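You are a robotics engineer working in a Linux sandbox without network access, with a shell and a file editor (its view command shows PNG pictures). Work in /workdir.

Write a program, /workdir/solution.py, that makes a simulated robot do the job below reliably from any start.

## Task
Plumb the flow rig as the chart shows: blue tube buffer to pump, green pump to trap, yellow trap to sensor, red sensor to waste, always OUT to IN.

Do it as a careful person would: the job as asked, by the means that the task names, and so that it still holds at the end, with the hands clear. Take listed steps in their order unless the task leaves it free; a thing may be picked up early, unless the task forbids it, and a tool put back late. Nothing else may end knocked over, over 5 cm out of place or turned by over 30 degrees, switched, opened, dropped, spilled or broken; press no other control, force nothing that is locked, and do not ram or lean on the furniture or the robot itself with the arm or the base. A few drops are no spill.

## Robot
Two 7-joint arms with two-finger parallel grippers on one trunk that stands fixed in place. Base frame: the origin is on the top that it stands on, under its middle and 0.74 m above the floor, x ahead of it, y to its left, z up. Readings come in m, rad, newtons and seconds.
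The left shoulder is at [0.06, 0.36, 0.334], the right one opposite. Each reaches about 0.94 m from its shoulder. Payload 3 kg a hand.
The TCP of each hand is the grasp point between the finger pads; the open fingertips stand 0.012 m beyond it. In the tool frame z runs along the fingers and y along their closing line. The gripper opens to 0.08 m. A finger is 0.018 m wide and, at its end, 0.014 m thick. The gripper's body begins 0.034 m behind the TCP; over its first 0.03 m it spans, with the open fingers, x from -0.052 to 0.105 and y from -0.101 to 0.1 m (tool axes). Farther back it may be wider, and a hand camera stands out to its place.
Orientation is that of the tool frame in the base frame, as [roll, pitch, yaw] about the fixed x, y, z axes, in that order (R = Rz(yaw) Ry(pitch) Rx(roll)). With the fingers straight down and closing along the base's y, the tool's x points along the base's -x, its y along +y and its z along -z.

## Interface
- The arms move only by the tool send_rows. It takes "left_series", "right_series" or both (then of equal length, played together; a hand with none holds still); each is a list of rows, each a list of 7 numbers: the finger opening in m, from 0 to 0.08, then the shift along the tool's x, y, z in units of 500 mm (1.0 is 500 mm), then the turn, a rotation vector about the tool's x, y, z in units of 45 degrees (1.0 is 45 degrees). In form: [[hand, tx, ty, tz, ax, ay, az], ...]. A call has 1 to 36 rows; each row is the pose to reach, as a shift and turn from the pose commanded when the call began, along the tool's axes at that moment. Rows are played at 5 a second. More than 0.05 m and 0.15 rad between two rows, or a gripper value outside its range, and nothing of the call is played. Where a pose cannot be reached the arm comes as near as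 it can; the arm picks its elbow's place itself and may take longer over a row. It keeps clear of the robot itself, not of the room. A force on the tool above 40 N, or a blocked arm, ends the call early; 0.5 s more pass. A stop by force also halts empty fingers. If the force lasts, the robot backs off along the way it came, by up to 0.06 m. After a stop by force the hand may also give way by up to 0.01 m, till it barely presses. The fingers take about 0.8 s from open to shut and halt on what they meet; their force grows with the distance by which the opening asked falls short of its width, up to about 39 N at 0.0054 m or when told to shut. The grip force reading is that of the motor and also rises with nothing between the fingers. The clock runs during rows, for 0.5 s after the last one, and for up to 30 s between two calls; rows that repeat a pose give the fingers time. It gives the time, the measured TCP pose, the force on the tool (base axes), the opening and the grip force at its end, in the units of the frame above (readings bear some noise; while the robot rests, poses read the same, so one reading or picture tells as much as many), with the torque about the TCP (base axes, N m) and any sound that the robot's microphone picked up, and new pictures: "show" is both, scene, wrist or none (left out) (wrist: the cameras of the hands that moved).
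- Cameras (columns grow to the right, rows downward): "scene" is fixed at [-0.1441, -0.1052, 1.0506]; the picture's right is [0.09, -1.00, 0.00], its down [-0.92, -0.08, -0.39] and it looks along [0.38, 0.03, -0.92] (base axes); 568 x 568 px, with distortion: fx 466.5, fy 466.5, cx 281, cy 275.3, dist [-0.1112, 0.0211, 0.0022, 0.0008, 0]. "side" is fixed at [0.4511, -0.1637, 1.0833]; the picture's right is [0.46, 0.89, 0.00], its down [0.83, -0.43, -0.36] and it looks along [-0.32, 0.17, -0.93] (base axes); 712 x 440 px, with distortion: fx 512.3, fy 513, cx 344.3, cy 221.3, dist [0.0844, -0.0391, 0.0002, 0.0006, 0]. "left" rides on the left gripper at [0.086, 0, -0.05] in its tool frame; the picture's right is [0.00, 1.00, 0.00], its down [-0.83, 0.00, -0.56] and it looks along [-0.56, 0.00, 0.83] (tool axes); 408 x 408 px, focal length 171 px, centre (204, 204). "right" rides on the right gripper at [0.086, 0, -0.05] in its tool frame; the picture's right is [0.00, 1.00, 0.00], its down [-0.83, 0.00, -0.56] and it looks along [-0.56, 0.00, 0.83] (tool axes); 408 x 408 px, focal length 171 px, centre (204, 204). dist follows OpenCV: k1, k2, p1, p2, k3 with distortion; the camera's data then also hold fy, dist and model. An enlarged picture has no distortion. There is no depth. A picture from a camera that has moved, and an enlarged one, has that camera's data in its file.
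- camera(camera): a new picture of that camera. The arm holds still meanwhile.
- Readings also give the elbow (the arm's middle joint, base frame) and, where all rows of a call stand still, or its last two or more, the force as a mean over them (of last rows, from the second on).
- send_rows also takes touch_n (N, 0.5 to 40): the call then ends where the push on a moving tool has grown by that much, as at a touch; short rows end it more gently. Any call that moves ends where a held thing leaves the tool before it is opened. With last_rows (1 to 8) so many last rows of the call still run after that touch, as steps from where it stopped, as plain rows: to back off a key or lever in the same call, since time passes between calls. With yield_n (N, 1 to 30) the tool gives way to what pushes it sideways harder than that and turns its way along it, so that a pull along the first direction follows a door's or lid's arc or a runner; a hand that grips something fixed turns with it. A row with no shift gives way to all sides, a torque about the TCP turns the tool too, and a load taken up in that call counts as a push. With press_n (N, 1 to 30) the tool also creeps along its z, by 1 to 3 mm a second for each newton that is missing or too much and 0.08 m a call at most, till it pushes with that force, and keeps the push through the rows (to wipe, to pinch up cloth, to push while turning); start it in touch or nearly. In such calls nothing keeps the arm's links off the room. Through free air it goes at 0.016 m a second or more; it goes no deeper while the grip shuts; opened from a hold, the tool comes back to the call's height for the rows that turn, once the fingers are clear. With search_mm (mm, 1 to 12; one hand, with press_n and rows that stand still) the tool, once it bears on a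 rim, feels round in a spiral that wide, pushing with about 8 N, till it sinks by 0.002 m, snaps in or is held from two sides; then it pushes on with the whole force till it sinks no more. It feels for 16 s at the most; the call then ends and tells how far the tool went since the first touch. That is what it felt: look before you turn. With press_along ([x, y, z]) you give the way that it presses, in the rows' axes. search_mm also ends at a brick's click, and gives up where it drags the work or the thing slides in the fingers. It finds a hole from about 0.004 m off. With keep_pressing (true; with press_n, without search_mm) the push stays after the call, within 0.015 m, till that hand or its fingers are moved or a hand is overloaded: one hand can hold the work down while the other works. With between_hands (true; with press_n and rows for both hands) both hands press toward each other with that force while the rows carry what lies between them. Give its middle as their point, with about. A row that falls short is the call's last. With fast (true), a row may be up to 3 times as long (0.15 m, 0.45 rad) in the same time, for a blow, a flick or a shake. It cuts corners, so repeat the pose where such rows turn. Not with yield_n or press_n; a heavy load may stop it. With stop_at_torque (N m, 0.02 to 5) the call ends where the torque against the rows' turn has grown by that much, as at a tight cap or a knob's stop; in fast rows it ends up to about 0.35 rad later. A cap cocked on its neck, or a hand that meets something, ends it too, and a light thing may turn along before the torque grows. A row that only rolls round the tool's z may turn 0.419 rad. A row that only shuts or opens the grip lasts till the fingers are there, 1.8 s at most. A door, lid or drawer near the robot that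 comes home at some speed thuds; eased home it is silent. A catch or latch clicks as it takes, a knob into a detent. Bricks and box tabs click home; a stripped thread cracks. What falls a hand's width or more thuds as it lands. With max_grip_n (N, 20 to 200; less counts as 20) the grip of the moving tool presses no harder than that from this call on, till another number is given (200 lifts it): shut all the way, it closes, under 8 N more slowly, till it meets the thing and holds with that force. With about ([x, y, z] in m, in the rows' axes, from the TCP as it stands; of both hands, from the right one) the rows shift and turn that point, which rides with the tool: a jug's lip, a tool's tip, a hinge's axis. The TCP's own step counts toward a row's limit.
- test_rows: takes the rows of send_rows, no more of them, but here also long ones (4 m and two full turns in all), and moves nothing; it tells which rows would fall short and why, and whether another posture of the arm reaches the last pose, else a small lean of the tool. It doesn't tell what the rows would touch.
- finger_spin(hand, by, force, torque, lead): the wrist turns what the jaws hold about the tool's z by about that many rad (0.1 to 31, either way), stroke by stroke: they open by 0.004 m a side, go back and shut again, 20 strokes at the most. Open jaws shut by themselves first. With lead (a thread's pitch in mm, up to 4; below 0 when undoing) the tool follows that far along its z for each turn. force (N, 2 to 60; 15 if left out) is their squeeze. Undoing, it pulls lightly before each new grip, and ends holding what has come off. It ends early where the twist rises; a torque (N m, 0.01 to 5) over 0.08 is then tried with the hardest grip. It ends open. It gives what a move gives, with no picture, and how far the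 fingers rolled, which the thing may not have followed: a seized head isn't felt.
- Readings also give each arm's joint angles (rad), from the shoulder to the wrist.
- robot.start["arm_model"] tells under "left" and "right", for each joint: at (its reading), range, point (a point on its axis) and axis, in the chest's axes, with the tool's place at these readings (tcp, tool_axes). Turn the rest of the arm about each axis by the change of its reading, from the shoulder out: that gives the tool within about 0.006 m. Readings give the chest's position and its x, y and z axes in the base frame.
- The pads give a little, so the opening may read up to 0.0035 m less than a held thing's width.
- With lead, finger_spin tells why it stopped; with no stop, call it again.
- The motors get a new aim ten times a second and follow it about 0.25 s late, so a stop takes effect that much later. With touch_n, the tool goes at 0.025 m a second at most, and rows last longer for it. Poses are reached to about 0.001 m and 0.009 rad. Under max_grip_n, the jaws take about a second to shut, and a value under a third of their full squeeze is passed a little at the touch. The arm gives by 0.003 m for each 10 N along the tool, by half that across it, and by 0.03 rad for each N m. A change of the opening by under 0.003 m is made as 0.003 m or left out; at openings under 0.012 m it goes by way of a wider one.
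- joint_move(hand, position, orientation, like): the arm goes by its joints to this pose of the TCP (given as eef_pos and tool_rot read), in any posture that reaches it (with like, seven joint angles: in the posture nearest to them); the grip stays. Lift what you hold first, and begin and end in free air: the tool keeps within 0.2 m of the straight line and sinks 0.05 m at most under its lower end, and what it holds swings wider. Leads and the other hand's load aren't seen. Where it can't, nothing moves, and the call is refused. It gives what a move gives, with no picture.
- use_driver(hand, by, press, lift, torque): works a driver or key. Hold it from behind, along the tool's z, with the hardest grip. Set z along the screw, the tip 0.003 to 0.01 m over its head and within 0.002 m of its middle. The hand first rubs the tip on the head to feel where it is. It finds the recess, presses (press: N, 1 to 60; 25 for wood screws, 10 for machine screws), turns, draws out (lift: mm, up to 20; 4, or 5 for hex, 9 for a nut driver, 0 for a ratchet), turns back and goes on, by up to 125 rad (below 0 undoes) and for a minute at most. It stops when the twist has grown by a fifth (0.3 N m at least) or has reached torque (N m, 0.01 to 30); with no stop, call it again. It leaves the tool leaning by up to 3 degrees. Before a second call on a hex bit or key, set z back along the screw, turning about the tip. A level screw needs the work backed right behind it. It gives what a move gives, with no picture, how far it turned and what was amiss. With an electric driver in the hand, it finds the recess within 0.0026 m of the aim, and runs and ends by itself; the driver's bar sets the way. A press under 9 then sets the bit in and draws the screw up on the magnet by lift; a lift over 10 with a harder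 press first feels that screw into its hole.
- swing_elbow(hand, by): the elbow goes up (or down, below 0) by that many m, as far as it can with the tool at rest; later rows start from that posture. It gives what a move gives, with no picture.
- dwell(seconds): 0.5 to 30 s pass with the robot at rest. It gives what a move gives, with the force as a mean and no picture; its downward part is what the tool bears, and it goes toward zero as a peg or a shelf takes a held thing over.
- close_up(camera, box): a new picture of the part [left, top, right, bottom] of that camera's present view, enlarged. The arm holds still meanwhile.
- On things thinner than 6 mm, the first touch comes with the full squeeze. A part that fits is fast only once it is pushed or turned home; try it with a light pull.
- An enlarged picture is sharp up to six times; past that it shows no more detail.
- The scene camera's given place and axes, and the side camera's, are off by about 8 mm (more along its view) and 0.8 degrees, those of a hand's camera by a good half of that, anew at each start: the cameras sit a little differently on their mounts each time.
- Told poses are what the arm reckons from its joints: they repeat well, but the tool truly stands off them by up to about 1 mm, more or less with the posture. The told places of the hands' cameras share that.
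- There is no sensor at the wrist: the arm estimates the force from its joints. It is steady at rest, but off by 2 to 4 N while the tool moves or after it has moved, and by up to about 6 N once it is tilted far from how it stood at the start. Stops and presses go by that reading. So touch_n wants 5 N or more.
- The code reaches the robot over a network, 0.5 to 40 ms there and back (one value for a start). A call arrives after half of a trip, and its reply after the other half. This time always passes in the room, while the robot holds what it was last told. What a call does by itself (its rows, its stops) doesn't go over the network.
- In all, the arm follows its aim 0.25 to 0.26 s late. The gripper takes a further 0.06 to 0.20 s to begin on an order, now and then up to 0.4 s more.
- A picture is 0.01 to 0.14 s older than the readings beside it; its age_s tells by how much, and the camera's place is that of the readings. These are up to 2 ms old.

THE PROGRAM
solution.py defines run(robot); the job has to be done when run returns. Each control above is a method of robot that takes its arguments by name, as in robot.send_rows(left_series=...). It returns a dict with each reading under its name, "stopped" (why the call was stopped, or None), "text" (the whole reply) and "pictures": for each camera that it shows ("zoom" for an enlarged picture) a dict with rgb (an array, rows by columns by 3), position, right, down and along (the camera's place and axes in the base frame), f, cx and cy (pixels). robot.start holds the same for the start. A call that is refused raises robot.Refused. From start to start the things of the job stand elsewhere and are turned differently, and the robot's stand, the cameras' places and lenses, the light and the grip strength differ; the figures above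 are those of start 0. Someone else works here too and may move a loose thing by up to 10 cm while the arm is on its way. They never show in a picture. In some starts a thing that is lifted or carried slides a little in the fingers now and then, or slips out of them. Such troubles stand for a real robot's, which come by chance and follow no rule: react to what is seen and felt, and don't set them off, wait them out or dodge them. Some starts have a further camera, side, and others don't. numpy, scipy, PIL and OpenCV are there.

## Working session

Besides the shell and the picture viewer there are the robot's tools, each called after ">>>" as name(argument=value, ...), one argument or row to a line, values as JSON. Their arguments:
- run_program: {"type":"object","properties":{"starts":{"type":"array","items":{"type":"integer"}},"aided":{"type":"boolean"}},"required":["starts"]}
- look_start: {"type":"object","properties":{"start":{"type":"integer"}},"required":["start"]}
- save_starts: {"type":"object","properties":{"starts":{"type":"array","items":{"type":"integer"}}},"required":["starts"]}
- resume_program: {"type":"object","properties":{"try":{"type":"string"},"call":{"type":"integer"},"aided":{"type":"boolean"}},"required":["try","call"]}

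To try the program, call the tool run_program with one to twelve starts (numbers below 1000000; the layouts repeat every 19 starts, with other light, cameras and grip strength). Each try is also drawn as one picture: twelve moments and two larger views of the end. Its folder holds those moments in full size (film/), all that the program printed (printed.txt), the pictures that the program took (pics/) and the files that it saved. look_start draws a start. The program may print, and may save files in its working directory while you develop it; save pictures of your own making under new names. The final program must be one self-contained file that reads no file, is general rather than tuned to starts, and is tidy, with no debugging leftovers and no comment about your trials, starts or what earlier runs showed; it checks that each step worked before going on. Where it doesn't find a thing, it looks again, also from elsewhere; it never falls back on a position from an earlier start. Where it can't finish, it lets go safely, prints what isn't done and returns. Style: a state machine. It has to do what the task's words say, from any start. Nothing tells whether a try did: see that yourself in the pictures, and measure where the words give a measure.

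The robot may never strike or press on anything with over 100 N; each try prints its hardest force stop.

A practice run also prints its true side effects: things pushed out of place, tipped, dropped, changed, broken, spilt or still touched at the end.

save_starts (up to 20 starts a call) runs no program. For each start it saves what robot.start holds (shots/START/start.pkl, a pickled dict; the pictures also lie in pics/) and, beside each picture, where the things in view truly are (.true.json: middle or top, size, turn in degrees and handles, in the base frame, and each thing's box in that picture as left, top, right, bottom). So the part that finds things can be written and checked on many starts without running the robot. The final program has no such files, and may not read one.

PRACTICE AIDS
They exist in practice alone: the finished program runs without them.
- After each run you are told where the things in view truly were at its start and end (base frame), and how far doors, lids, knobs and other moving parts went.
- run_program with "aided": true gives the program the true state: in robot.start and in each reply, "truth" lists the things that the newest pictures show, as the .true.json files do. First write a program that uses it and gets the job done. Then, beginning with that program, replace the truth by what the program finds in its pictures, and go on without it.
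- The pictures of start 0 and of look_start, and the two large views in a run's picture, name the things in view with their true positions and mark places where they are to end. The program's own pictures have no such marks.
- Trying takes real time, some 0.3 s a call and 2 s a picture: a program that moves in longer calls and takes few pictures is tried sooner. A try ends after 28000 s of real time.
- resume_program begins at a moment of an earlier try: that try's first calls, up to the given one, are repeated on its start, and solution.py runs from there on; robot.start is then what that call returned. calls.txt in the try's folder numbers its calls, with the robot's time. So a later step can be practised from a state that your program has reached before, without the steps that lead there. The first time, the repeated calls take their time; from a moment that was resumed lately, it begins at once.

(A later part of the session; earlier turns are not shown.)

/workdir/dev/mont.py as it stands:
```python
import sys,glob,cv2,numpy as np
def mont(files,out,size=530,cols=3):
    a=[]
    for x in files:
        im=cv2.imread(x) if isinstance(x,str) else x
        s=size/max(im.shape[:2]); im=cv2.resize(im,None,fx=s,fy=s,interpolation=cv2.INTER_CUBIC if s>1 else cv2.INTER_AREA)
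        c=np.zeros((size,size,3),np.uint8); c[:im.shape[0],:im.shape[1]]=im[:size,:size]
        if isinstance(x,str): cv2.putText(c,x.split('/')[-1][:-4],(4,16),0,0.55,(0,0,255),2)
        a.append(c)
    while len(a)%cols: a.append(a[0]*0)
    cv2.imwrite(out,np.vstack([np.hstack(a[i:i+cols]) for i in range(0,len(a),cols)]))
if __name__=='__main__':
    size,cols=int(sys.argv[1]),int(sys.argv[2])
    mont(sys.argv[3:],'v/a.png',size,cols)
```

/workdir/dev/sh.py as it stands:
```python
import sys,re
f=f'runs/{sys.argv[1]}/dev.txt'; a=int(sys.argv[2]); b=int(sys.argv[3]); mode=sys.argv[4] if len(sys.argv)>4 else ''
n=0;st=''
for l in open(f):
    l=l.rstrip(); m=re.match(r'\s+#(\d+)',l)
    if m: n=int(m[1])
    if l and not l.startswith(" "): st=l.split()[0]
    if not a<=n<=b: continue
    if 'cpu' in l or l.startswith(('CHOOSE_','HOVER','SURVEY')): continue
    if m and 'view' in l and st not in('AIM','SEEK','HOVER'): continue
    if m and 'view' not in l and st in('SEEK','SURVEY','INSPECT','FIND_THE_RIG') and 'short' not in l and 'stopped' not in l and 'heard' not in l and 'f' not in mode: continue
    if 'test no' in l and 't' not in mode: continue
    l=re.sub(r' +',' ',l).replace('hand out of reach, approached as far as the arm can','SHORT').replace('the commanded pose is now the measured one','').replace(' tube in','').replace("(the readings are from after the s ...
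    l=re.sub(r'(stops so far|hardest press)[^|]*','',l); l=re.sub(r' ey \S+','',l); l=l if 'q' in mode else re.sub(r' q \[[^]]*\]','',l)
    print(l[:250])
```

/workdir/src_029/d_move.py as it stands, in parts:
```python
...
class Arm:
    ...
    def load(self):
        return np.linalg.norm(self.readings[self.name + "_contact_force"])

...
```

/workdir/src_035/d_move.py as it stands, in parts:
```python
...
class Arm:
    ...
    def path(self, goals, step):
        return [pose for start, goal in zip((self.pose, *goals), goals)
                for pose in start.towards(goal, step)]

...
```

```bash
cd /workdir; python3 dev/sh.py 035_start0 76 118 fq; cat dev/vw.py; cat dev/ov.py
```

```text
 #76 view 15
 target [0.2511 0.0409 0.0064]
 #78 96.7 l p [ 0.2595 -0.0005 0.1798] [ 0.1 -19.7 0. ] F [-1.0, 2.1, 2.4] w 0.08 q [ 1.1 -0. -0.2 2.5 0.4 0.9 0.7]
 #81 98.4 l p [0.2051 0.0801 0.1594] [-0.1 -6.1 0. ] F [-1.4, 1.3, 1.7] w 0.08 q [ 1.1 -0.3 -0. 2.9 0.1 0.6 0.9]
 #84 100.4 l p [ 0.2045 -0.08 0.1603] [-0.1 -6.1 0. ] F [-0.2, 2.0, 1.1] w 0.08 q [1.2 0.1 0.1 2.5 0.2 0.6 1.1]
 conn [0.2473 0.0642 0.0065] 15 0 0.94
 conn [0.2537 0.0178 0.0065] 16 0 0.94
 true [0.247, 0.064, 0.007] 15.0 0
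 true [0.253, 0.018, 0.007] 15.0 0
 grip [0.2436 0.015 0.0155] [16. 26. 0.] spot -0.011 open 0.021 cost 0.19 plug side [0. 0.]
 #88 108.1 l p [0.2267 0.01 0.052 ] [15.7 26.1 0.1] F [-0.1, 0.7, 0.2] w 0.0207 q [ 2.4 0.5 -1. 2.7 -0.1 0.2 1.8]
 #89 view 19
 fit red [ 0.3 -0.4 -0. ] 0.0 0.83
TAKE red WASTE IN left
 #90 110.8 l T p [0.2436 0.0148 0.0151] [15.7 26.1 0.1] F [1.4, 1.0, 1.0] w 0.0207 q [ 2.2 0.6 -0.8 2.7 0. 0.1 1.7]
 #91 111.9 l p [0.2436 0.0149 0.015 ] [15.9 26. -0.5] F [1.2, 0.8, 1.0] w 0.0116 q [ 2.2 0.6 -0.8 2.7 0. 0. 1.7]
 #92 113.0 l p [0.2336 0.0121 0.037 ] [15.9 26. -0.5] F [-0.3, 0.3, 0.7] w 0.0116 q [ 2.3 0.6 -0.9 2.7 0. 0.1 1.7]
STOW red WASTE IN left
 #95 117.1 l p [0.2603 0.0119 0.29 ] [-0.1 -5. 0.1] F [-0.7, 2.1, 0.1] w 0.0116 q [ 1.8 -0.5 -0.8 2.6 -0.3 1. 1.3]
 #96 118.6 join l p [ 0.3 -0.0001 0.4397] [ 0.1 -20. 0.1] F [-2.1, 2.2, 0.2] w 0.0116 q [ 1.4 -0.3 -0.5 2.1 0.1 1.5 0.9]
 #97 120.1 join l p [0.3096 0.14 0.4401] [ 0.1 -20. 0.1] F [-2.0, 2.7, -0.2] w 0.0116 q [ 1.1 -0.6 -0.4 2.3 0. 1.7 0.8]
 #98 121.8 join l p [0.3097 0.2803 0.4399] [ -0. -19.9 0.2] F [-2.8, 2.4, 1.2] w 0.0116 q [ 0.4 -0.7 -0.1 2.4 0. 1.8 0.4]
 #99 124.0 join l p [0.3296 0.4305 0.4398] [ -0.1 -19.9 -0.1] F [-0.4, 2.2, 0.6] w 0.0116 q [-0.4 -0.7 0.2 2.4 0. 1.8 -0.3]
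 #100 126.8 join l p [0.4202 0.4897 0.4395] [89.7 0.2 -0. ] F [-1.4, 1.4, -0.5] w 0.0116 q [-0.4 -0.6 0. 2.3 0. 1.4 1.2]
 #102 132.6 l p [0.4295 0.4987 0.0417] [90.4 25.6 -0.1] F [-1.2, 2.4, 1.1] w 0.0116 q [-2.1 -0.8 2.2 2.7 1.1 0.2 0.8]
 #103 134.5 l T p [0.4299 0.5003 0.017 ] [89.9 26. -0.1] F [-0.5, 1.6, 1.1] w 0.0116 q [-2.2 -0.8 2.4 2.6 1.1 0.1 0.7]
 #104 135.7 l p [0.4299 0.5003 0.017 ] [89.9 26. -0.1] F [-0.5, 1.5, 1.1] w 0.0226 q [-2.2 -0.8 2.4 2.6 1.1 0.1 0.7]
 #105 137.2 l p [0.4301 0.4891 0.0381] [89.9 25.9 -0.1] F [-0.3, 3.4, 0.2] w 0.0226 q [-2.1 -0.8 2.2 2.7 1.1 0.2 0.8]
SEEK blue BUFFER OUT left
 #107 141.4 l p [0.4407 0.459 0.2897] [ 0.2 -0.3 0.4] F [-0.7, 1.6, -0.1] w 0.0798 q [-1. -0.6 0.7 2.6 0.4 1. -0.6]
 #108 143.4 join l p [0.4398 0.4599 0.2899] [-0.3 0.1 0.1] F [-0.5, 0.3, 1.3] w 0.0798 q [-0.2 -0.4 -0. 2.6 -0. 0.9 -0.3]
 #109 145.9 join l p [0.4599 0.4801 0.5501] [ 0.1 -0. 0.2] F [-1.3, 1.9, -0.6] w 0.0798 q [ 0.8 -0.6 -0.7 1.9 -0.4 1.7 0.1]
 #110 148.1 join l p [ 0.25 -0.0198 0.2896] [-0. -0.1 0.1] F [-0.5, 1.7, 1.6] w 0.0798 q [ 1.1 -0.3 -0. 2.5 -0. 0.9 1.1]
 #112 149.7 l p [ 0.2595 -0.0009 0.2403] [ -0.1 -19.7 -0.2] F [-1.2, 2.2, 2.3] w 0.0798 q [ 1.1 -0.2 -0.2 2.5 0.3 1. 0.8]
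 #113 view 20
 #115 151.5 l p [ 0.2501 -0.02 0.2909] [ 0.2 -0. -0.1] F [-0.9, 2.0, -0.2] w 0.0798 q [ 1.1 -0.3 -0. 2.5 0. 0.9 1.1]
 #116 153.8 join l p [0.4595 0.4804 0.5501] [-0.2 0.2 -0.2] F [-1.3, 0.0, 0.5] w 0.0798 q [ 0.8 -0.7 -0.7 1.9 -0.4 1.7 0.1]
 #117 155.8 join r p [0.2495 0.02 0.29 ] [ 0. -0. -0.1] F [0.6, 0.3, 0.4] w 0.0226 q [ 1.1 -0.3 -0. 2.5 -0. 0.9 1.1]
 target [ 0.2447 -0.0689 0.0064]
import sys,pickle,cv2,numpy as np
sys.path.insert(0,'dev')
from mont import mont
L=pickle.load(open(f'runs/{sys.argv[1]}/log.pkl','rb'))['views']
size,cols=int(sys.argv[2]),int(sys.argv[3])
sel=[]
for a in sys.argv[4:]:
    if a.isdigit(): sel.append(int(a))
    elif ':' in a and a[0].isdigit(): sel+=list(range(*[int(x) for x in a.split(':')]))
    else:
        st,*r=a.split(':'); r=[int(x) for x in r]
        sel+=[i for i,v in enumerate(L) if v['state']==st][slice(*r) if r else slice(None)]
ims=[]
for i in sel:
    v=L[i]; im=cv2.imdecode(v['png'],1)[::-1,::-1].copy()
    cv2.putText(im,f"{i} #{v['n']} {v['state']} {v['cam'][0]} p{v['port']}",(4,20),0,0.7,(0,0,255),2); ims.append(im)
mont(ims,'v/a.png',size,cols)
# overview pictures at the first seek of the n-th plugging, for several runs
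import sys,pickle,cv2,numpy as np,glob
sys.path.insert(0,'dev')
from mont import mont
ns=[int(x) for x in sys.argv[1].split(',')]
ims=[]
for pat in sys.argv[2:]:
  for d in sorted(glob.glob(f'runs/{pat}*')):
    L=pickle.load(open(d+'/log.pkl','rb'))['views']
    for n in ns:
        vs=[(i,v) for i,v in enumerate(L) if v['state']=='seek' and len(v['plugged'])==n]
        if not vs: ims.append(np.zeros((230,408,3),np.uint8)); continue
        i,v=vs[0]; im=cv2.imdecode(v['png'],1)[::-1,::-1].copy()[160:390]
        cv2.putText(im,f"{d[5:]} v{i} n{n}",(4,20),0,0.6,(0,0,255),2); ims.append(im)
cols=4
while len(ims)%cols: ims.append(ims[0]*0)
im=np.vstack([np.hstack(ims[i:i+cols]) for i in range(0,len(ims),cols)])
cv2.imwrite('v/a.png',cv2.resize(im,None,fx=1.15,fy=1.15,interpolation=cv2.INTER_CUBIC))
```

```bash
cd /workdir; for r in 035_start0 035_start1 036_start2 036_start3 036_start5 036_start6 036_start14 036_start16; do echo $r; grep -E '^ +#[0-9]+ [0-9.]+ \w+ l ' runs/$r/dev.txt | python3 -c "
import sys,re
v=[]
for l in sys.stdin:
    m=re.search(r'ey (\S+)',l); v.append((float(m[1]),l.split()[0],l.split()[2],re.search(r' p (\[[^]]*\])',l)[1],'leant' in l))
print(sorted(v)[::-1][:7])
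"; done; grep -n "leant" runs/036_start2/dev.txt | sed -e 's/.*ey/ey/' | cut -c1-80; sed -n 1,12p runs/036_start2/dev.txt | cut -c1-220
```

```text
035_start0
[(0.5021, '#460', 'join', '[0.4605 0.4807 0.55  ]', False), (0.5021, '#116', 'join', '[0.4595 0.4804 0.5501]', False), (0.502, '#360', 'join', '[0.4596 0.4806 0.5502]', False), (0.502, '#109', 'join', '[0.4599 0.4801 0.5501]', False), (0.5019, '#22', 'join', '[0.4599 0.481  0.5496]', False), (0.5019, '#2', 'join', '[0.46   0.4803 0.5496]', False), (0.4692, '#97', 'join', '[0.3096 0.14   0.4401]', False)]
035_start1
[(0.5099, '#477', 'join', '[0.4596 0.4803 0.55  ]', False), (0.508, '#214', 'join', '[0.46   0.4803 0.5498]', False), (0.5021, '#4', 'join', '[0.4596 0.4797 0.5492]', False), (0.5021, '#114', 'join', '[0.4599 0.48   0.5503]', False), (0.5021, '#107', 'join', '[0.46   0.4798 0.5501]', False), (0.5019, '#369', 'join', '[0.4595 0.4803 0.5499]', False), (0.5019, '#22', 'join', '[0.4596 0.4803 0.5501]', False)]
036_start2
[(0.5332, '#127', 'send', '[0.4426 0.461  0.2941]', True), (0.5331, '#130', 'send', '[0.4395 0.4606 0.29  ]', False), (0.533, '#125', 'send', '[0.4423 0.4602 0.2929]', True), (0.533, '#122', 'send', '[0.442  0.4609 0.2921]', False), (0.533, '#121', 'send', '[0.4419 0.461  0.2921]', True), (0.5329, '#126', 'send', '[0.442  0.4601 0.2924]', True), (0.5322, '#128', 'send', '[0.4425 0.4598 0.3226]', True)]
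036_start3
[(0.501, '#4', 'join', '[0.4598 0.4798 0.5502]', False), (0.501, '#22', 'join', '[0.46   0.4809 0.5501]', False), (0.5009, '#500', 'join', '[0.4594 0.4809 0.5499]', False), (0.5008, '#103', 'join', '[0.46   0.4801 0.5499]', False), (0.4998, '#110', 'join', '[0.4602 0.4807 0.5504]', False), (0.468, '#396', 'join', '[0.3097 0.1401 0.44  ]', False), (0.467, '#95', 'join', '[0.3105 0.1393 0.4398]', False)]
036_start5
[(0.5178, '#356', 'join', '[0.4594 0.4794 0.5502]', False), (0.5129, '#375', 'send', '[0.42   0.4887 0.4401]', False), (0.5069, '#621', 'join', '[0.4609 0.4786 0.5504]', False), (0.502, '#3626', 'join', '[0.4598 0.4811 0.5507]', False), (0.502, '#213', 'join', '[0.4599 0.4805 0.5503]', False), (0.502, '#2063', 'join', '[0.46   0.4802 0.55  ]', False), (0.5019, '#22', 'join', '[0.4596 0.4807 0.5497]', False)]
036_start6
[(0.506, '#585', 'send', '[0.418  0.4895 0.0277]', False), (0.506, '#584', 'send', '[0.418  0.4894 0.0277]', False), (0.502, '#120', 'join', '[0.4598 0.4811 0.5501]', False), (0.5011, '#798', 'join', '[0.4598 0.4804 0.5497]', False), (0.5011, '#4', 'join', '[0.46   0.4796 0.55  ]', False), (0.501, '#564', 'join', '[0.4599 0.4809 0.5503]', False), (0.5009, '#22', 'join', '[0.4605 0.4801 0.5498]', False)]
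036_start14
[(0.501, '#113', 'join', '[0.4606 0.4793 0.5499]', False), (0.4961, '#1253', 'join', '[0.4601 0.4802 0.5498]', False), (0.496, '#22', 'join', '[0.4598 0.4801 0.5501]', False), (0.496, '#1401', 'join', '[0.4597 0.4804 0.5504]', False), (0.496, '#1296', 'join', '[0.4599 0.4803 0.5501]', False), (0.4959, '#506', 'join', '[0.4596 0.4798 0.55  ]', False), (0.4958, '#549', 'join', '[0.4601 0.4804 0.5502]', False)]
036_start16
[(0.527, '#398', 'join', '[0.4603 0.4792 0.5502]', False), (0.5031, '#505', 'join', '[0.4602 0.4803 0.5503]', False), (0.5012, '#22', 'join', '[0.4599 0.4802 0.5505]', False), (0.5011, '#255', 'join', '[0.46   0.4794 0.5503]', False), (0.501, '#148', 'join', '[0.4603 0.4804 0.5499]', False), (0.5006, '#155', 'join', '[0.4598 0.4802 0.5505]', False), (0.5001, '#2', 'join', '[0.4597 0.4799 0.5501]', False)]
ey 0.5209 the left forearm leant on something, up to 56 N | hardest press of bas
ey 0.5221 the left forearm leant on something, up to 87 N | hardest press of bas
ey 0.5208 the left forearm leant on something, up to 83 N | hardest press of bas
ey 0.521 the left forearm leant on something, up to 89 N | hardest press of base
ey 0.533 the left forearm leant on something, up to 16 N | hardest press of base
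ey 0.533 the left forearm leant on something, up to 34 N | hardest press of base
ey 0.5329 the left forearm leant on something, up to 11 N | hardest press of bas
ey 0.5332 the left forearm leant on something, up to 31 N | hardest press of bas
ey 0.5322 the left forearm leant on something, up to 11 N | hardest press of bas
CLEAR_THE_WAY None None
    #1 3.3 send r  p [ 0.4599 -0.48    0.5503] [ 0.1 -0.   0. ] F [-1.0, 0.9, 1.0] w 0.08 q [ 0.1 -0.4 -0.3  1.9 -0.1  1.6 -0.2] ey -0.3872 
    #2 5.2 join r  p [ 0.46   -0.4796  0.5504] [-0.1 -0.  -0.1] F [-0.7, 0.4, 1.0] w 0.08 q [ 0.8 -0.6 -0.7  1.9 -0.4  1.7  0.1] ey -0.5019 
    #3 8.0 send l  p [0.4592 0.48   0.5498] [-0. -0. -0.] F [0.6, 0.3, -1.4] w 0.08 q [-0.1 -0.4 -0.2  1.9 -0.1  1.6 -0.2] ey 0.37 
    #4 10.1 join l  p [0.46   0.4794 0.5505] [-0.2 -0.  -0.1] F [0.8, 0.8, -0.6] w 0.08 q [ 0.8 -0.6 -0.7  1.9 -0.4  1.7  0.1] ey 0.5011 
FIND_THE_RIG None None
    #5 12.2 join l  p [ 0.2499 -0.0201  0.2895] [0.  0.3 0.3] F [2.1, 1.1, 0.9] w 0.08 q [ 1.1 -0.3 -0.   2.5 -0.   0.9  1.1] ey 0.378 
    #6 13.5 send l  p [ 0.2297 -0.0002  0.2408] [ 0.1 11.7 -0.6] F [0.3, 0.4, 0.6] w 0.08 q [ 1.1 -0.4  0.1  2.7 -0.2  0.7  1.3] ey 0.3837 
    #7 view 0
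    #9 16.6 send l  p [0.2143 0.0304 0.1097] [-30.1   9.8   0.3] F [-0.1, 0.5, -0.1] w 0.08 q [ 1.  -0.   0.1  2.9 -0.6  0.2  1.1] ey 0.2971 
    #10 view 1
    #12 19.4 send l  p [ 0.2144 -0.0399  0.1104] [25.3 10.  -0.1] F [-0.2, 0.2, 0.2] w 0.08 q [ 1.   0.1  0.2  2.6 -0.4  0.5  2. ] ey 0.2508 
```

```bash
cd /workdir; grep -n "park" src_031/d_move.py; sed -n 2,5p runs/031_start38/dev.txt | cut -c1-200; python3 dev/sh.py 036_start6 565 600 fq; python3 dev/sh.py 036_start6 237 301 q
```

```text
24:        self.park_pose = Pose(np.array([0.52, 0.22 * side, 0.55]), tool_axes())
    #1 1.9 send l  p [0.5199 0.2199 0.5499] [-0. -0.  0.] F [0.2, 0.9, 0.0] w 0.0801 q [ 0.1 -0.2  0.2  1.8  0.   1.6  0.3] ey 0.344 
    #2 4.1 join l  p [0.5201 0.2201 0.5503] [ 0.2 -0.1  0.1] F [-0.2, -1.2, 0.8] w 0.0801 q [ 0.9 -0.3 -0.5  1.7 -0.1  1.6  0.4] ey 0.3948 
    #3 6.4 send r  p [ 0.5198 -0.2194  0.55  ] [ 0.1  0.2 -0.1] F [-1.8, 1.5, 1.8] w 0.0801 q [ 0.2 -0.2  0.1  1.8  0.   1.6  0.3] ey -0.349 
    #4 8.4 join r  p [ 0.52   -0.22    0.5496] [ 0.1  0.1 -0.1] F [0.3, 2.1, 1.8] w 0.0801 q [ 0.9 -0.3 -0.5  1.8 -0.1  1.6  0.4] ey -0.3961 
 #565 774.6 join l p [0.4396 0.4602 0.2897] [-0.3 0.3 -0. ] F [-1.3, 0.2, 1.7] w 0.0794 q [-0.2 -0.4 -0. 2.6 -0. 0.9 -0.3] 
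 target [0.44 0.46 0. ]
 #567 776.2 l p [0.4601 0.4598 0.1801] [ 0.3 -15.4 -0. ] F [0.2, 1.1, -0.3] w 0.0794 q [-0.2 -0. 0. 2.5 -0.1 0.9 -0.2] 
 #570 777.6 l p [0.42 0.5153 0.1604] [ 0.2 -6. 0. ] F [-0.4, 0.9, 0.1] w 0.0794 q [-0.3 -0.1 -0.1 2.7 -0.1 0.7 -0.3] 
 #573 779.2 l p [0.4191 0.4049 0.1601] [-0.3 -6. 0.1] F [-0.5, 0.3, -0.1] w 0.0794 q [-0.2 -0.2 0.1 2.8 -0. 0.7 -0.1] 
 conn [0.4285 0.5091 0.0097] 87 -19 0.94
 conn [0.4896 0.5193 0.0075] 88 5 0.94
 true [0.49, 0.519, 0.007] -93.0 4
 true [0.429, 0.509, 0.009] -89.0 -16
 grip [0.4893 0.5123 0.0159] [88. 30. 0.] spot -0.007 open 0.021 cost 0.77 plug side [0. 0.]
 #577 789.8 l p [0.4892 0.4928 0.0501] [87.8 30. -0. ] F [-1.7, -0.2, 1.6] w 0.0206 q [ 0.8 0.6 -0.9 2.6 -0.4 0.2 1.9] 
 #578 view 93
 fit red [-0.6 -0.5 -0.1] -0.6 0.67
TAKE red WASTE IN left
 #579 792.2 l T p [0.4892 0.5116 0.0158] [87.8 29.9 0.1] F [-0.3, -0.1, -0.1] w 0.0206 q [ 0.7 0.7 -0.8 2.5 -0.1 0.1 1.7] 
 #580 793.3 l p [0.4892 0.5117 0.0157] [87.8 29.9 0.1] F [-0.4, -0.2, -0.1] w 0.0118 q [ 0.7 0.7 -0.8 2.5 -0.1 0.1 1.7] 
 #581 794.5 l p [0.4889 0.5 0.0369] [87.8 29.9 0.1] F [0.2, 0.4, 0.2] w 0.0118 q [ 0.8 0.7 -0.9 2.6 -0.1 0.1 1.7] 
FETCH red WASTE IN left
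 #583 798.8 l p [0.4174 0.4889 0.4394] [90. -0. -0.2] F [0.6, -0.6, -0.6] w 0.0118 q [ 2. 0.7 -2.6 2.3 0.4 1.4 0.9] 
 SETBACK it found no way there; nothing moved
RECOVER red WASTE IN left
 #584 816.0 l T p [0.418 0.4894 0.0277] [90. -0. -0.2] F [0.1, 0.0, 1.5] w 0.0118 q [ 2.1 -0.4 -2.6 2.7 -1. 0.2 1.9] 
 #585 817.1 l p [0.418 0.4895 0.0277] [90. -0. -0.2] F [0.2, 0.0, 1.6] w 0.0247 q [ 2.1 -0.4 -2.6 2.7 -1. 0.2 1.9] 
 #586 818.5 l p [0.4333 0.4893 0.0531] [90. -0. -0.2] F [-1.0, 0.7, -1.0] w 0.0247 q [ 2. -0.3 -2.5 2.7 -0.8 0.3 1.8] 
SEEK red WASTE IN left
 #588 822.6 l p [0.4401 0.4602 0.2897] [-0.1 -0. -0.2] F [-1.3, 0.0, -1.8] w 0.08 q [ 2.2 0.5 -2.5 2.6 0.4 1. -0.6] 
 #589 827.6 join l p [0.4399 0.4599 0.2899] [-0.2 -0.2 0.1] F [0.7, -0.9, -1.4] w 0.08 q [-0.3 -0.4 -0. 2.6 -0. 0.9 -0.3] 
 target [0.44 0.46 0. ]
 #591 829.2 l p [0.4605 0.4598 0.1802] [ 0.2 -14.7 -0.4] F [-1.1, 1.4, -1.1] w 0.08 q [-0.3 -0. 0. 2.5 -0.1 0.9 -0.2] 
 #594 830.6 l p [0.4196 0.5152 0.1605] [ 0.1 -6.2 0.3] F [1.5, -0.7, 0.1] w 0.08 q [-0.3 -0.1 -0.1 2.7 -0.1 0.7 -0.3] 
 #597 832.2 l p [0.4202 0.405 0.1602] [-0.3 -5.8 0.1] F [-0.8, 2.0, 0.7] w 0.08 q [-0.2 -0.2 0.1 2.8 -0. 0.6 -0.1] 
 conn [0.4151 0.498 0.0094] 90 -17 0.93
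 true [0.416, 0.498, 0.009] -88.0 -12
 true [0.262, 0.406, 0.009] -27.0 -14
 grip [0.4151 0.4913 0.0204] [90. 7. 0.] spot -0.007 open 0.021 cost 0.02 plug side [0. 0.]
 #237 view 40
 target [ 0.243 -0.1585 0.0064]
 conn [ 0.2281 -0.1787 0.0065] -34 0 0.89
 conn [ 0.2559 -0.1373 0.0065] -33 0 0.88
 true [0.255, -0.138, 0.007] -34.0 0
 true [0.228, -0.179, 0.007] -34.0 0
 grip [ 0.25 -0.1335 0.0157] [-13. 30. 0.] spot -0.007 open 0.028 cost 2.03 plug side [0. 0.]
 #253 332.1 r p [ 0.231 -0.1291 0.0512] [-12.7 29.9 -0.1] F [-1.3, 0.0, -2.3] w 0.0281 q [-0.4 -0.8 2.2 2.9 1.6 0.2 0.6] 
 #254 view 44
 fit green [-0.5 0. -0. ] 0.1 0.87
TAKE green TRAP IN right
 #255 334.8 r T p [ 0.2502 -0.1334 0.0156] [-12.7 29.9 -0.1] F [-1.4, 1.5, 0.0] w 0.0281 q [-0.4 -1.1 2.3 2.8 1.9 0.4 0.4] 
 #256 335.9 r p [ 0.2502 -0.1334 0.0157] [-12.7 29.9 -0.1] F [-1.6, 2.0, 0.1] w 0.0118 q [-0.4 -1.1 2.3 2.8 1.9 0.4 0.4] 
 #257 337.4 r T p [ 0.2382 -0.1305 0.0363] [-12.7 29.9 -0.1] F [-0.2, 0.8, -2.5] w 0.0118 q [-0.3 -1. 2.2 2.8 1.7 0.3 0.5] 
 #258 338.5 r p [ 0.2388 -0.1311 0.0369] [-12.7 29.9 -0.1] F [-1.1, 0.9, -2.4] w 0.0118 q [-0.3 -1. 2.2 2.8 1.7 0.3 0.5] 
CARRY green TRAP IN right
LAY_OUT green TRAP IN right
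 #288 352.0 r T p [ 0.2144 -0.0206 0.0755] [ 0.3 16.6 -0.3] F [-1.5, 1.1, -0.5] w 0.0119 q [-0.5 -0.5 2. 2.8 1. 0.2 0.6] right SHORT: row 15 (row 15: the arm would meet the robot's body; short by 0.007 m and 0.017 rad) | 
 #289 353.5 r p [ 0.2154 -0.0445 0.046 ] [ 0. 20. -0.] F [-0.6, 0.3, -1.0] w 0.0119 q [-0.8 -0.5 2.4 2.8 0.9 -0. 0.7] 
 #290 355.2 r T p [ 0.2156 -0.0449 0.0211] [-0.1 19.8 0.3] F [-0.4, -1.2, -1.7] w 0.0119 q [-1.1 -0.5 2.7 2.8 0.9 -0.2 0.7] the right forearm leant on something, up to 5 N | 
 #291 356.4 r p [ 0.2156 -0.045 0.0211] [-0.1 19.7 0.3] F [-0.4, -1.2, -1.6] w 0.0229 q [-1.1 -0.5 2.7 2.8 0.9 -0.2 0.7] 
 #292 357.0 r p [ 0.2156 -0.045 0.0211] [-0.1 19.7 0.3] F [-0.4, -1.2, -1.6] w 0.0229 q [-1.1 -0.5 2.7 2.8 0.9 -0.2 0.7] | stopped in row 1 (right hand): the arm was blocked (arm near the robot's body); 
 SETBACK stopped in row 1 (right hand): the arm was blocked (arm near the robot's body); 
RECOVER green TRAP IN right
 #293 357.9 r p [ 0.2156 -0.045 0.0211] [-0.1 19.7 0.3] F [-0.4, -1.3, -1.6] w 0.0259 q [-1.1 -0.5 2.7 2.8 0.9 -0.2 0.7] 
 #294 359.3 r p [ 0.2305 -0.0447 0.0458] [-0.1 19.7 0.3] F [-0.5, -0.8, -1.1] w 0.0259 q [-0.9 -0.5 2.4 2.8 0.9 -0.1 0.7] 
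SEEK green TRAP IN right
 #301 view 45
 target [ 0.22 -0.0421 0.0064]
```

```bash
cd /workdir; python3 dev/vw.py 036_start5 320 4 15 16 20 62 63 66 67 68 69 70 80 84
```

```text
(no output)
```

View /workdir/v/a.png

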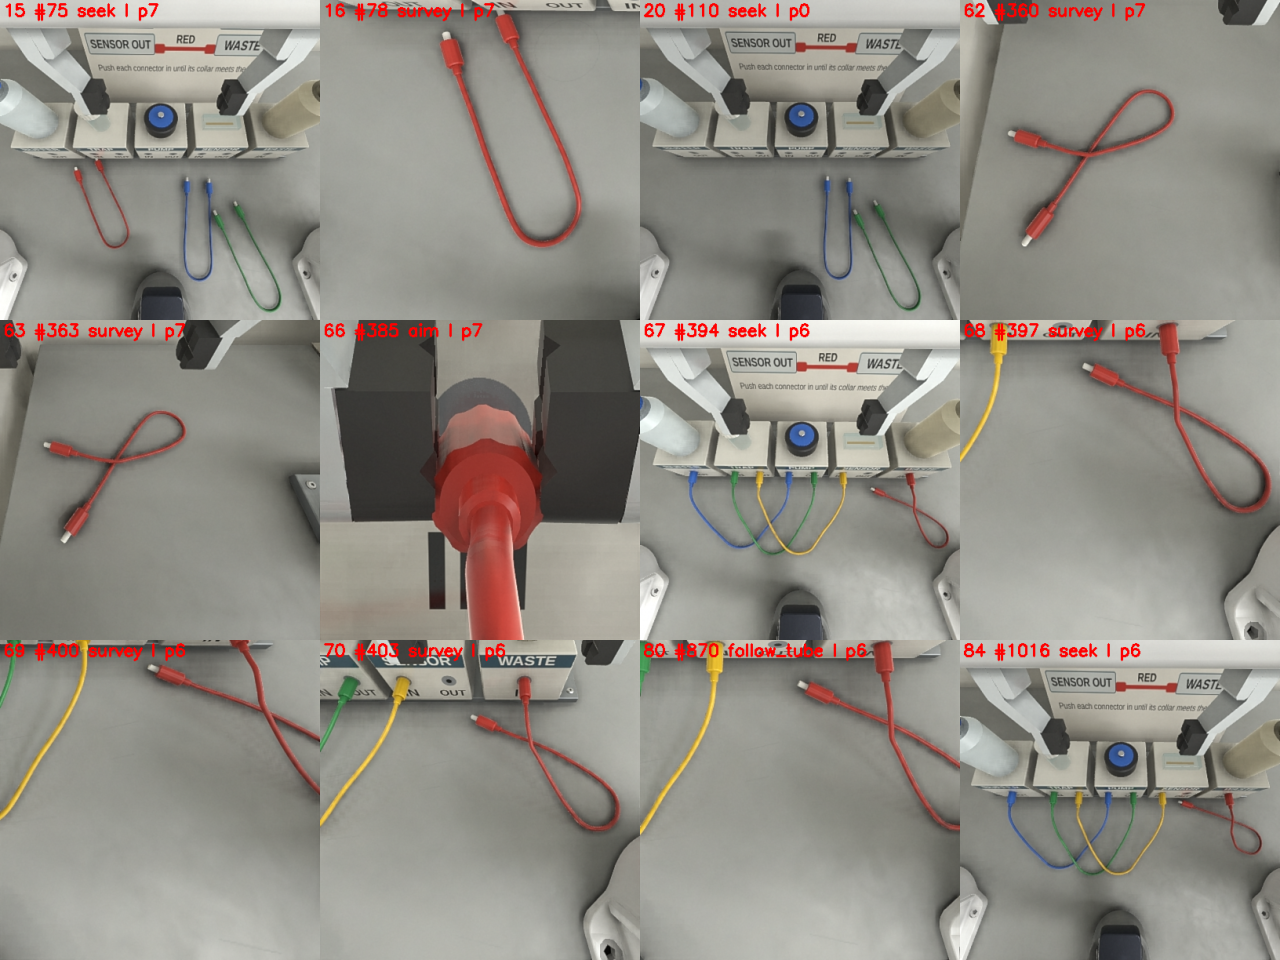

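```bash
cd /workdir; cat > dev/sid.py <<'EOF'
# rectified top views of the sidings
import sys,pickle,cv2,numpy as np
sys.path.insert(0,'dev')
ims=[]
for run in sys.argv[1:]:
    L=pickle.load(open(f'runs/{run}/log.pkl','rb'))['views']
    for side in (1,-1):
        vs=[v for v in L if v['state']=='survey' and side*v['pos'][1]>0.49]
        if not vs: ims.append(np.zeros((280,320,3),np.uint8)); continue
        v=vs[0]; im=cv2.imdecode(v['png'],1)
        xs=np.linspace(0.66,0.22,352); ys=np.linspace(0.66,0.22,352) if side>0 else np.linspace(-0.22,-0.66,352)
        P=np.stack([*np.meshgrid(xs,ys,indexing='ij'),np.zeros((352,352))],-1)-np.array(v['position'])
        z=P@np.array(v['along']); u=v['cx']+v['f']*(P@np.array(v['right']))/z; w=v['cy']+v['f']*(P@np.array(v['down']))/z
        o=cv2.remap(im,u.astype('f4'),w.astype('f4'),cv2.INTER_LINEAR)
        for g in (0.3,0.4,0.5,0.6):
            r=int(np.argmin(abs(xs-g))); c=int(np.argmin(abs(ys-side*g))); o[r,::4]=255; o[::4,c]=255
        cv2.putText(o,run,(4,16),0,0.5,(0,0,255),1); ims.append(o)
while len(ims)%4: ims.append(ims[0]*0)
cv2.imwrite('v/a.png',np.vstack([np.hstack(ims[i:i+4]) for i in range(0,len(ims),4)]))
EOF
python3 dev/sid.py 036_start3 036_start16 036_start14 035_start1 036_start6 036_start2
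python3 - <<'EOF'
import pickle
s=pickle.load(open('/workdir/shots/0/start.pkl','rb'))
print(s['arm_model']['left'])
EOF
```

```text
{'at': [0.30788, -0.15952, 0.08622, 2.13454, 0.01571, 1.1664, 0.38711], 'range': [[-2.86234, 2.86234], [-1.72788, 1.72788], [-2.86234, 2.86234], [0.10472, 3.03687], [-2.86234, 2.86234], [-0.57596, 3.12414], [-3.64774, 2.07694]], 'point': [[0.06, 0.36, 0.0], [0.06, 0.36, 0.0], [0.0122, 0.3752, 0.312], [0.0873, 0.3439, 0.3251], [0.4438, 0.1972, 0.2497], [0.4438, 0.1972, 0.2497], [0.5253, 0.164, 0.1427]], 'axis': [[0.0, 0.0, -1.0], [0.303, 0.953, 0.0], [0.1514, -0.0481, -0.9873], [0.3828, 0.9237, 0.0137], [-0.8512, 0.3469, 0.3938], [0.3771, 0.9262, -0.0008], [0.0007, 0.0006, 1.0]], 'slides': [False, False, False, False, False, False, False], 'tcp': [0.5252, 0.1639, 0.0427], 'tool_axes': [[-1.0, -0.0005, 0.0007], [-0.0005, 1.0, -0.0006], [-0.0007, -0.0006, -1.0]]}
```

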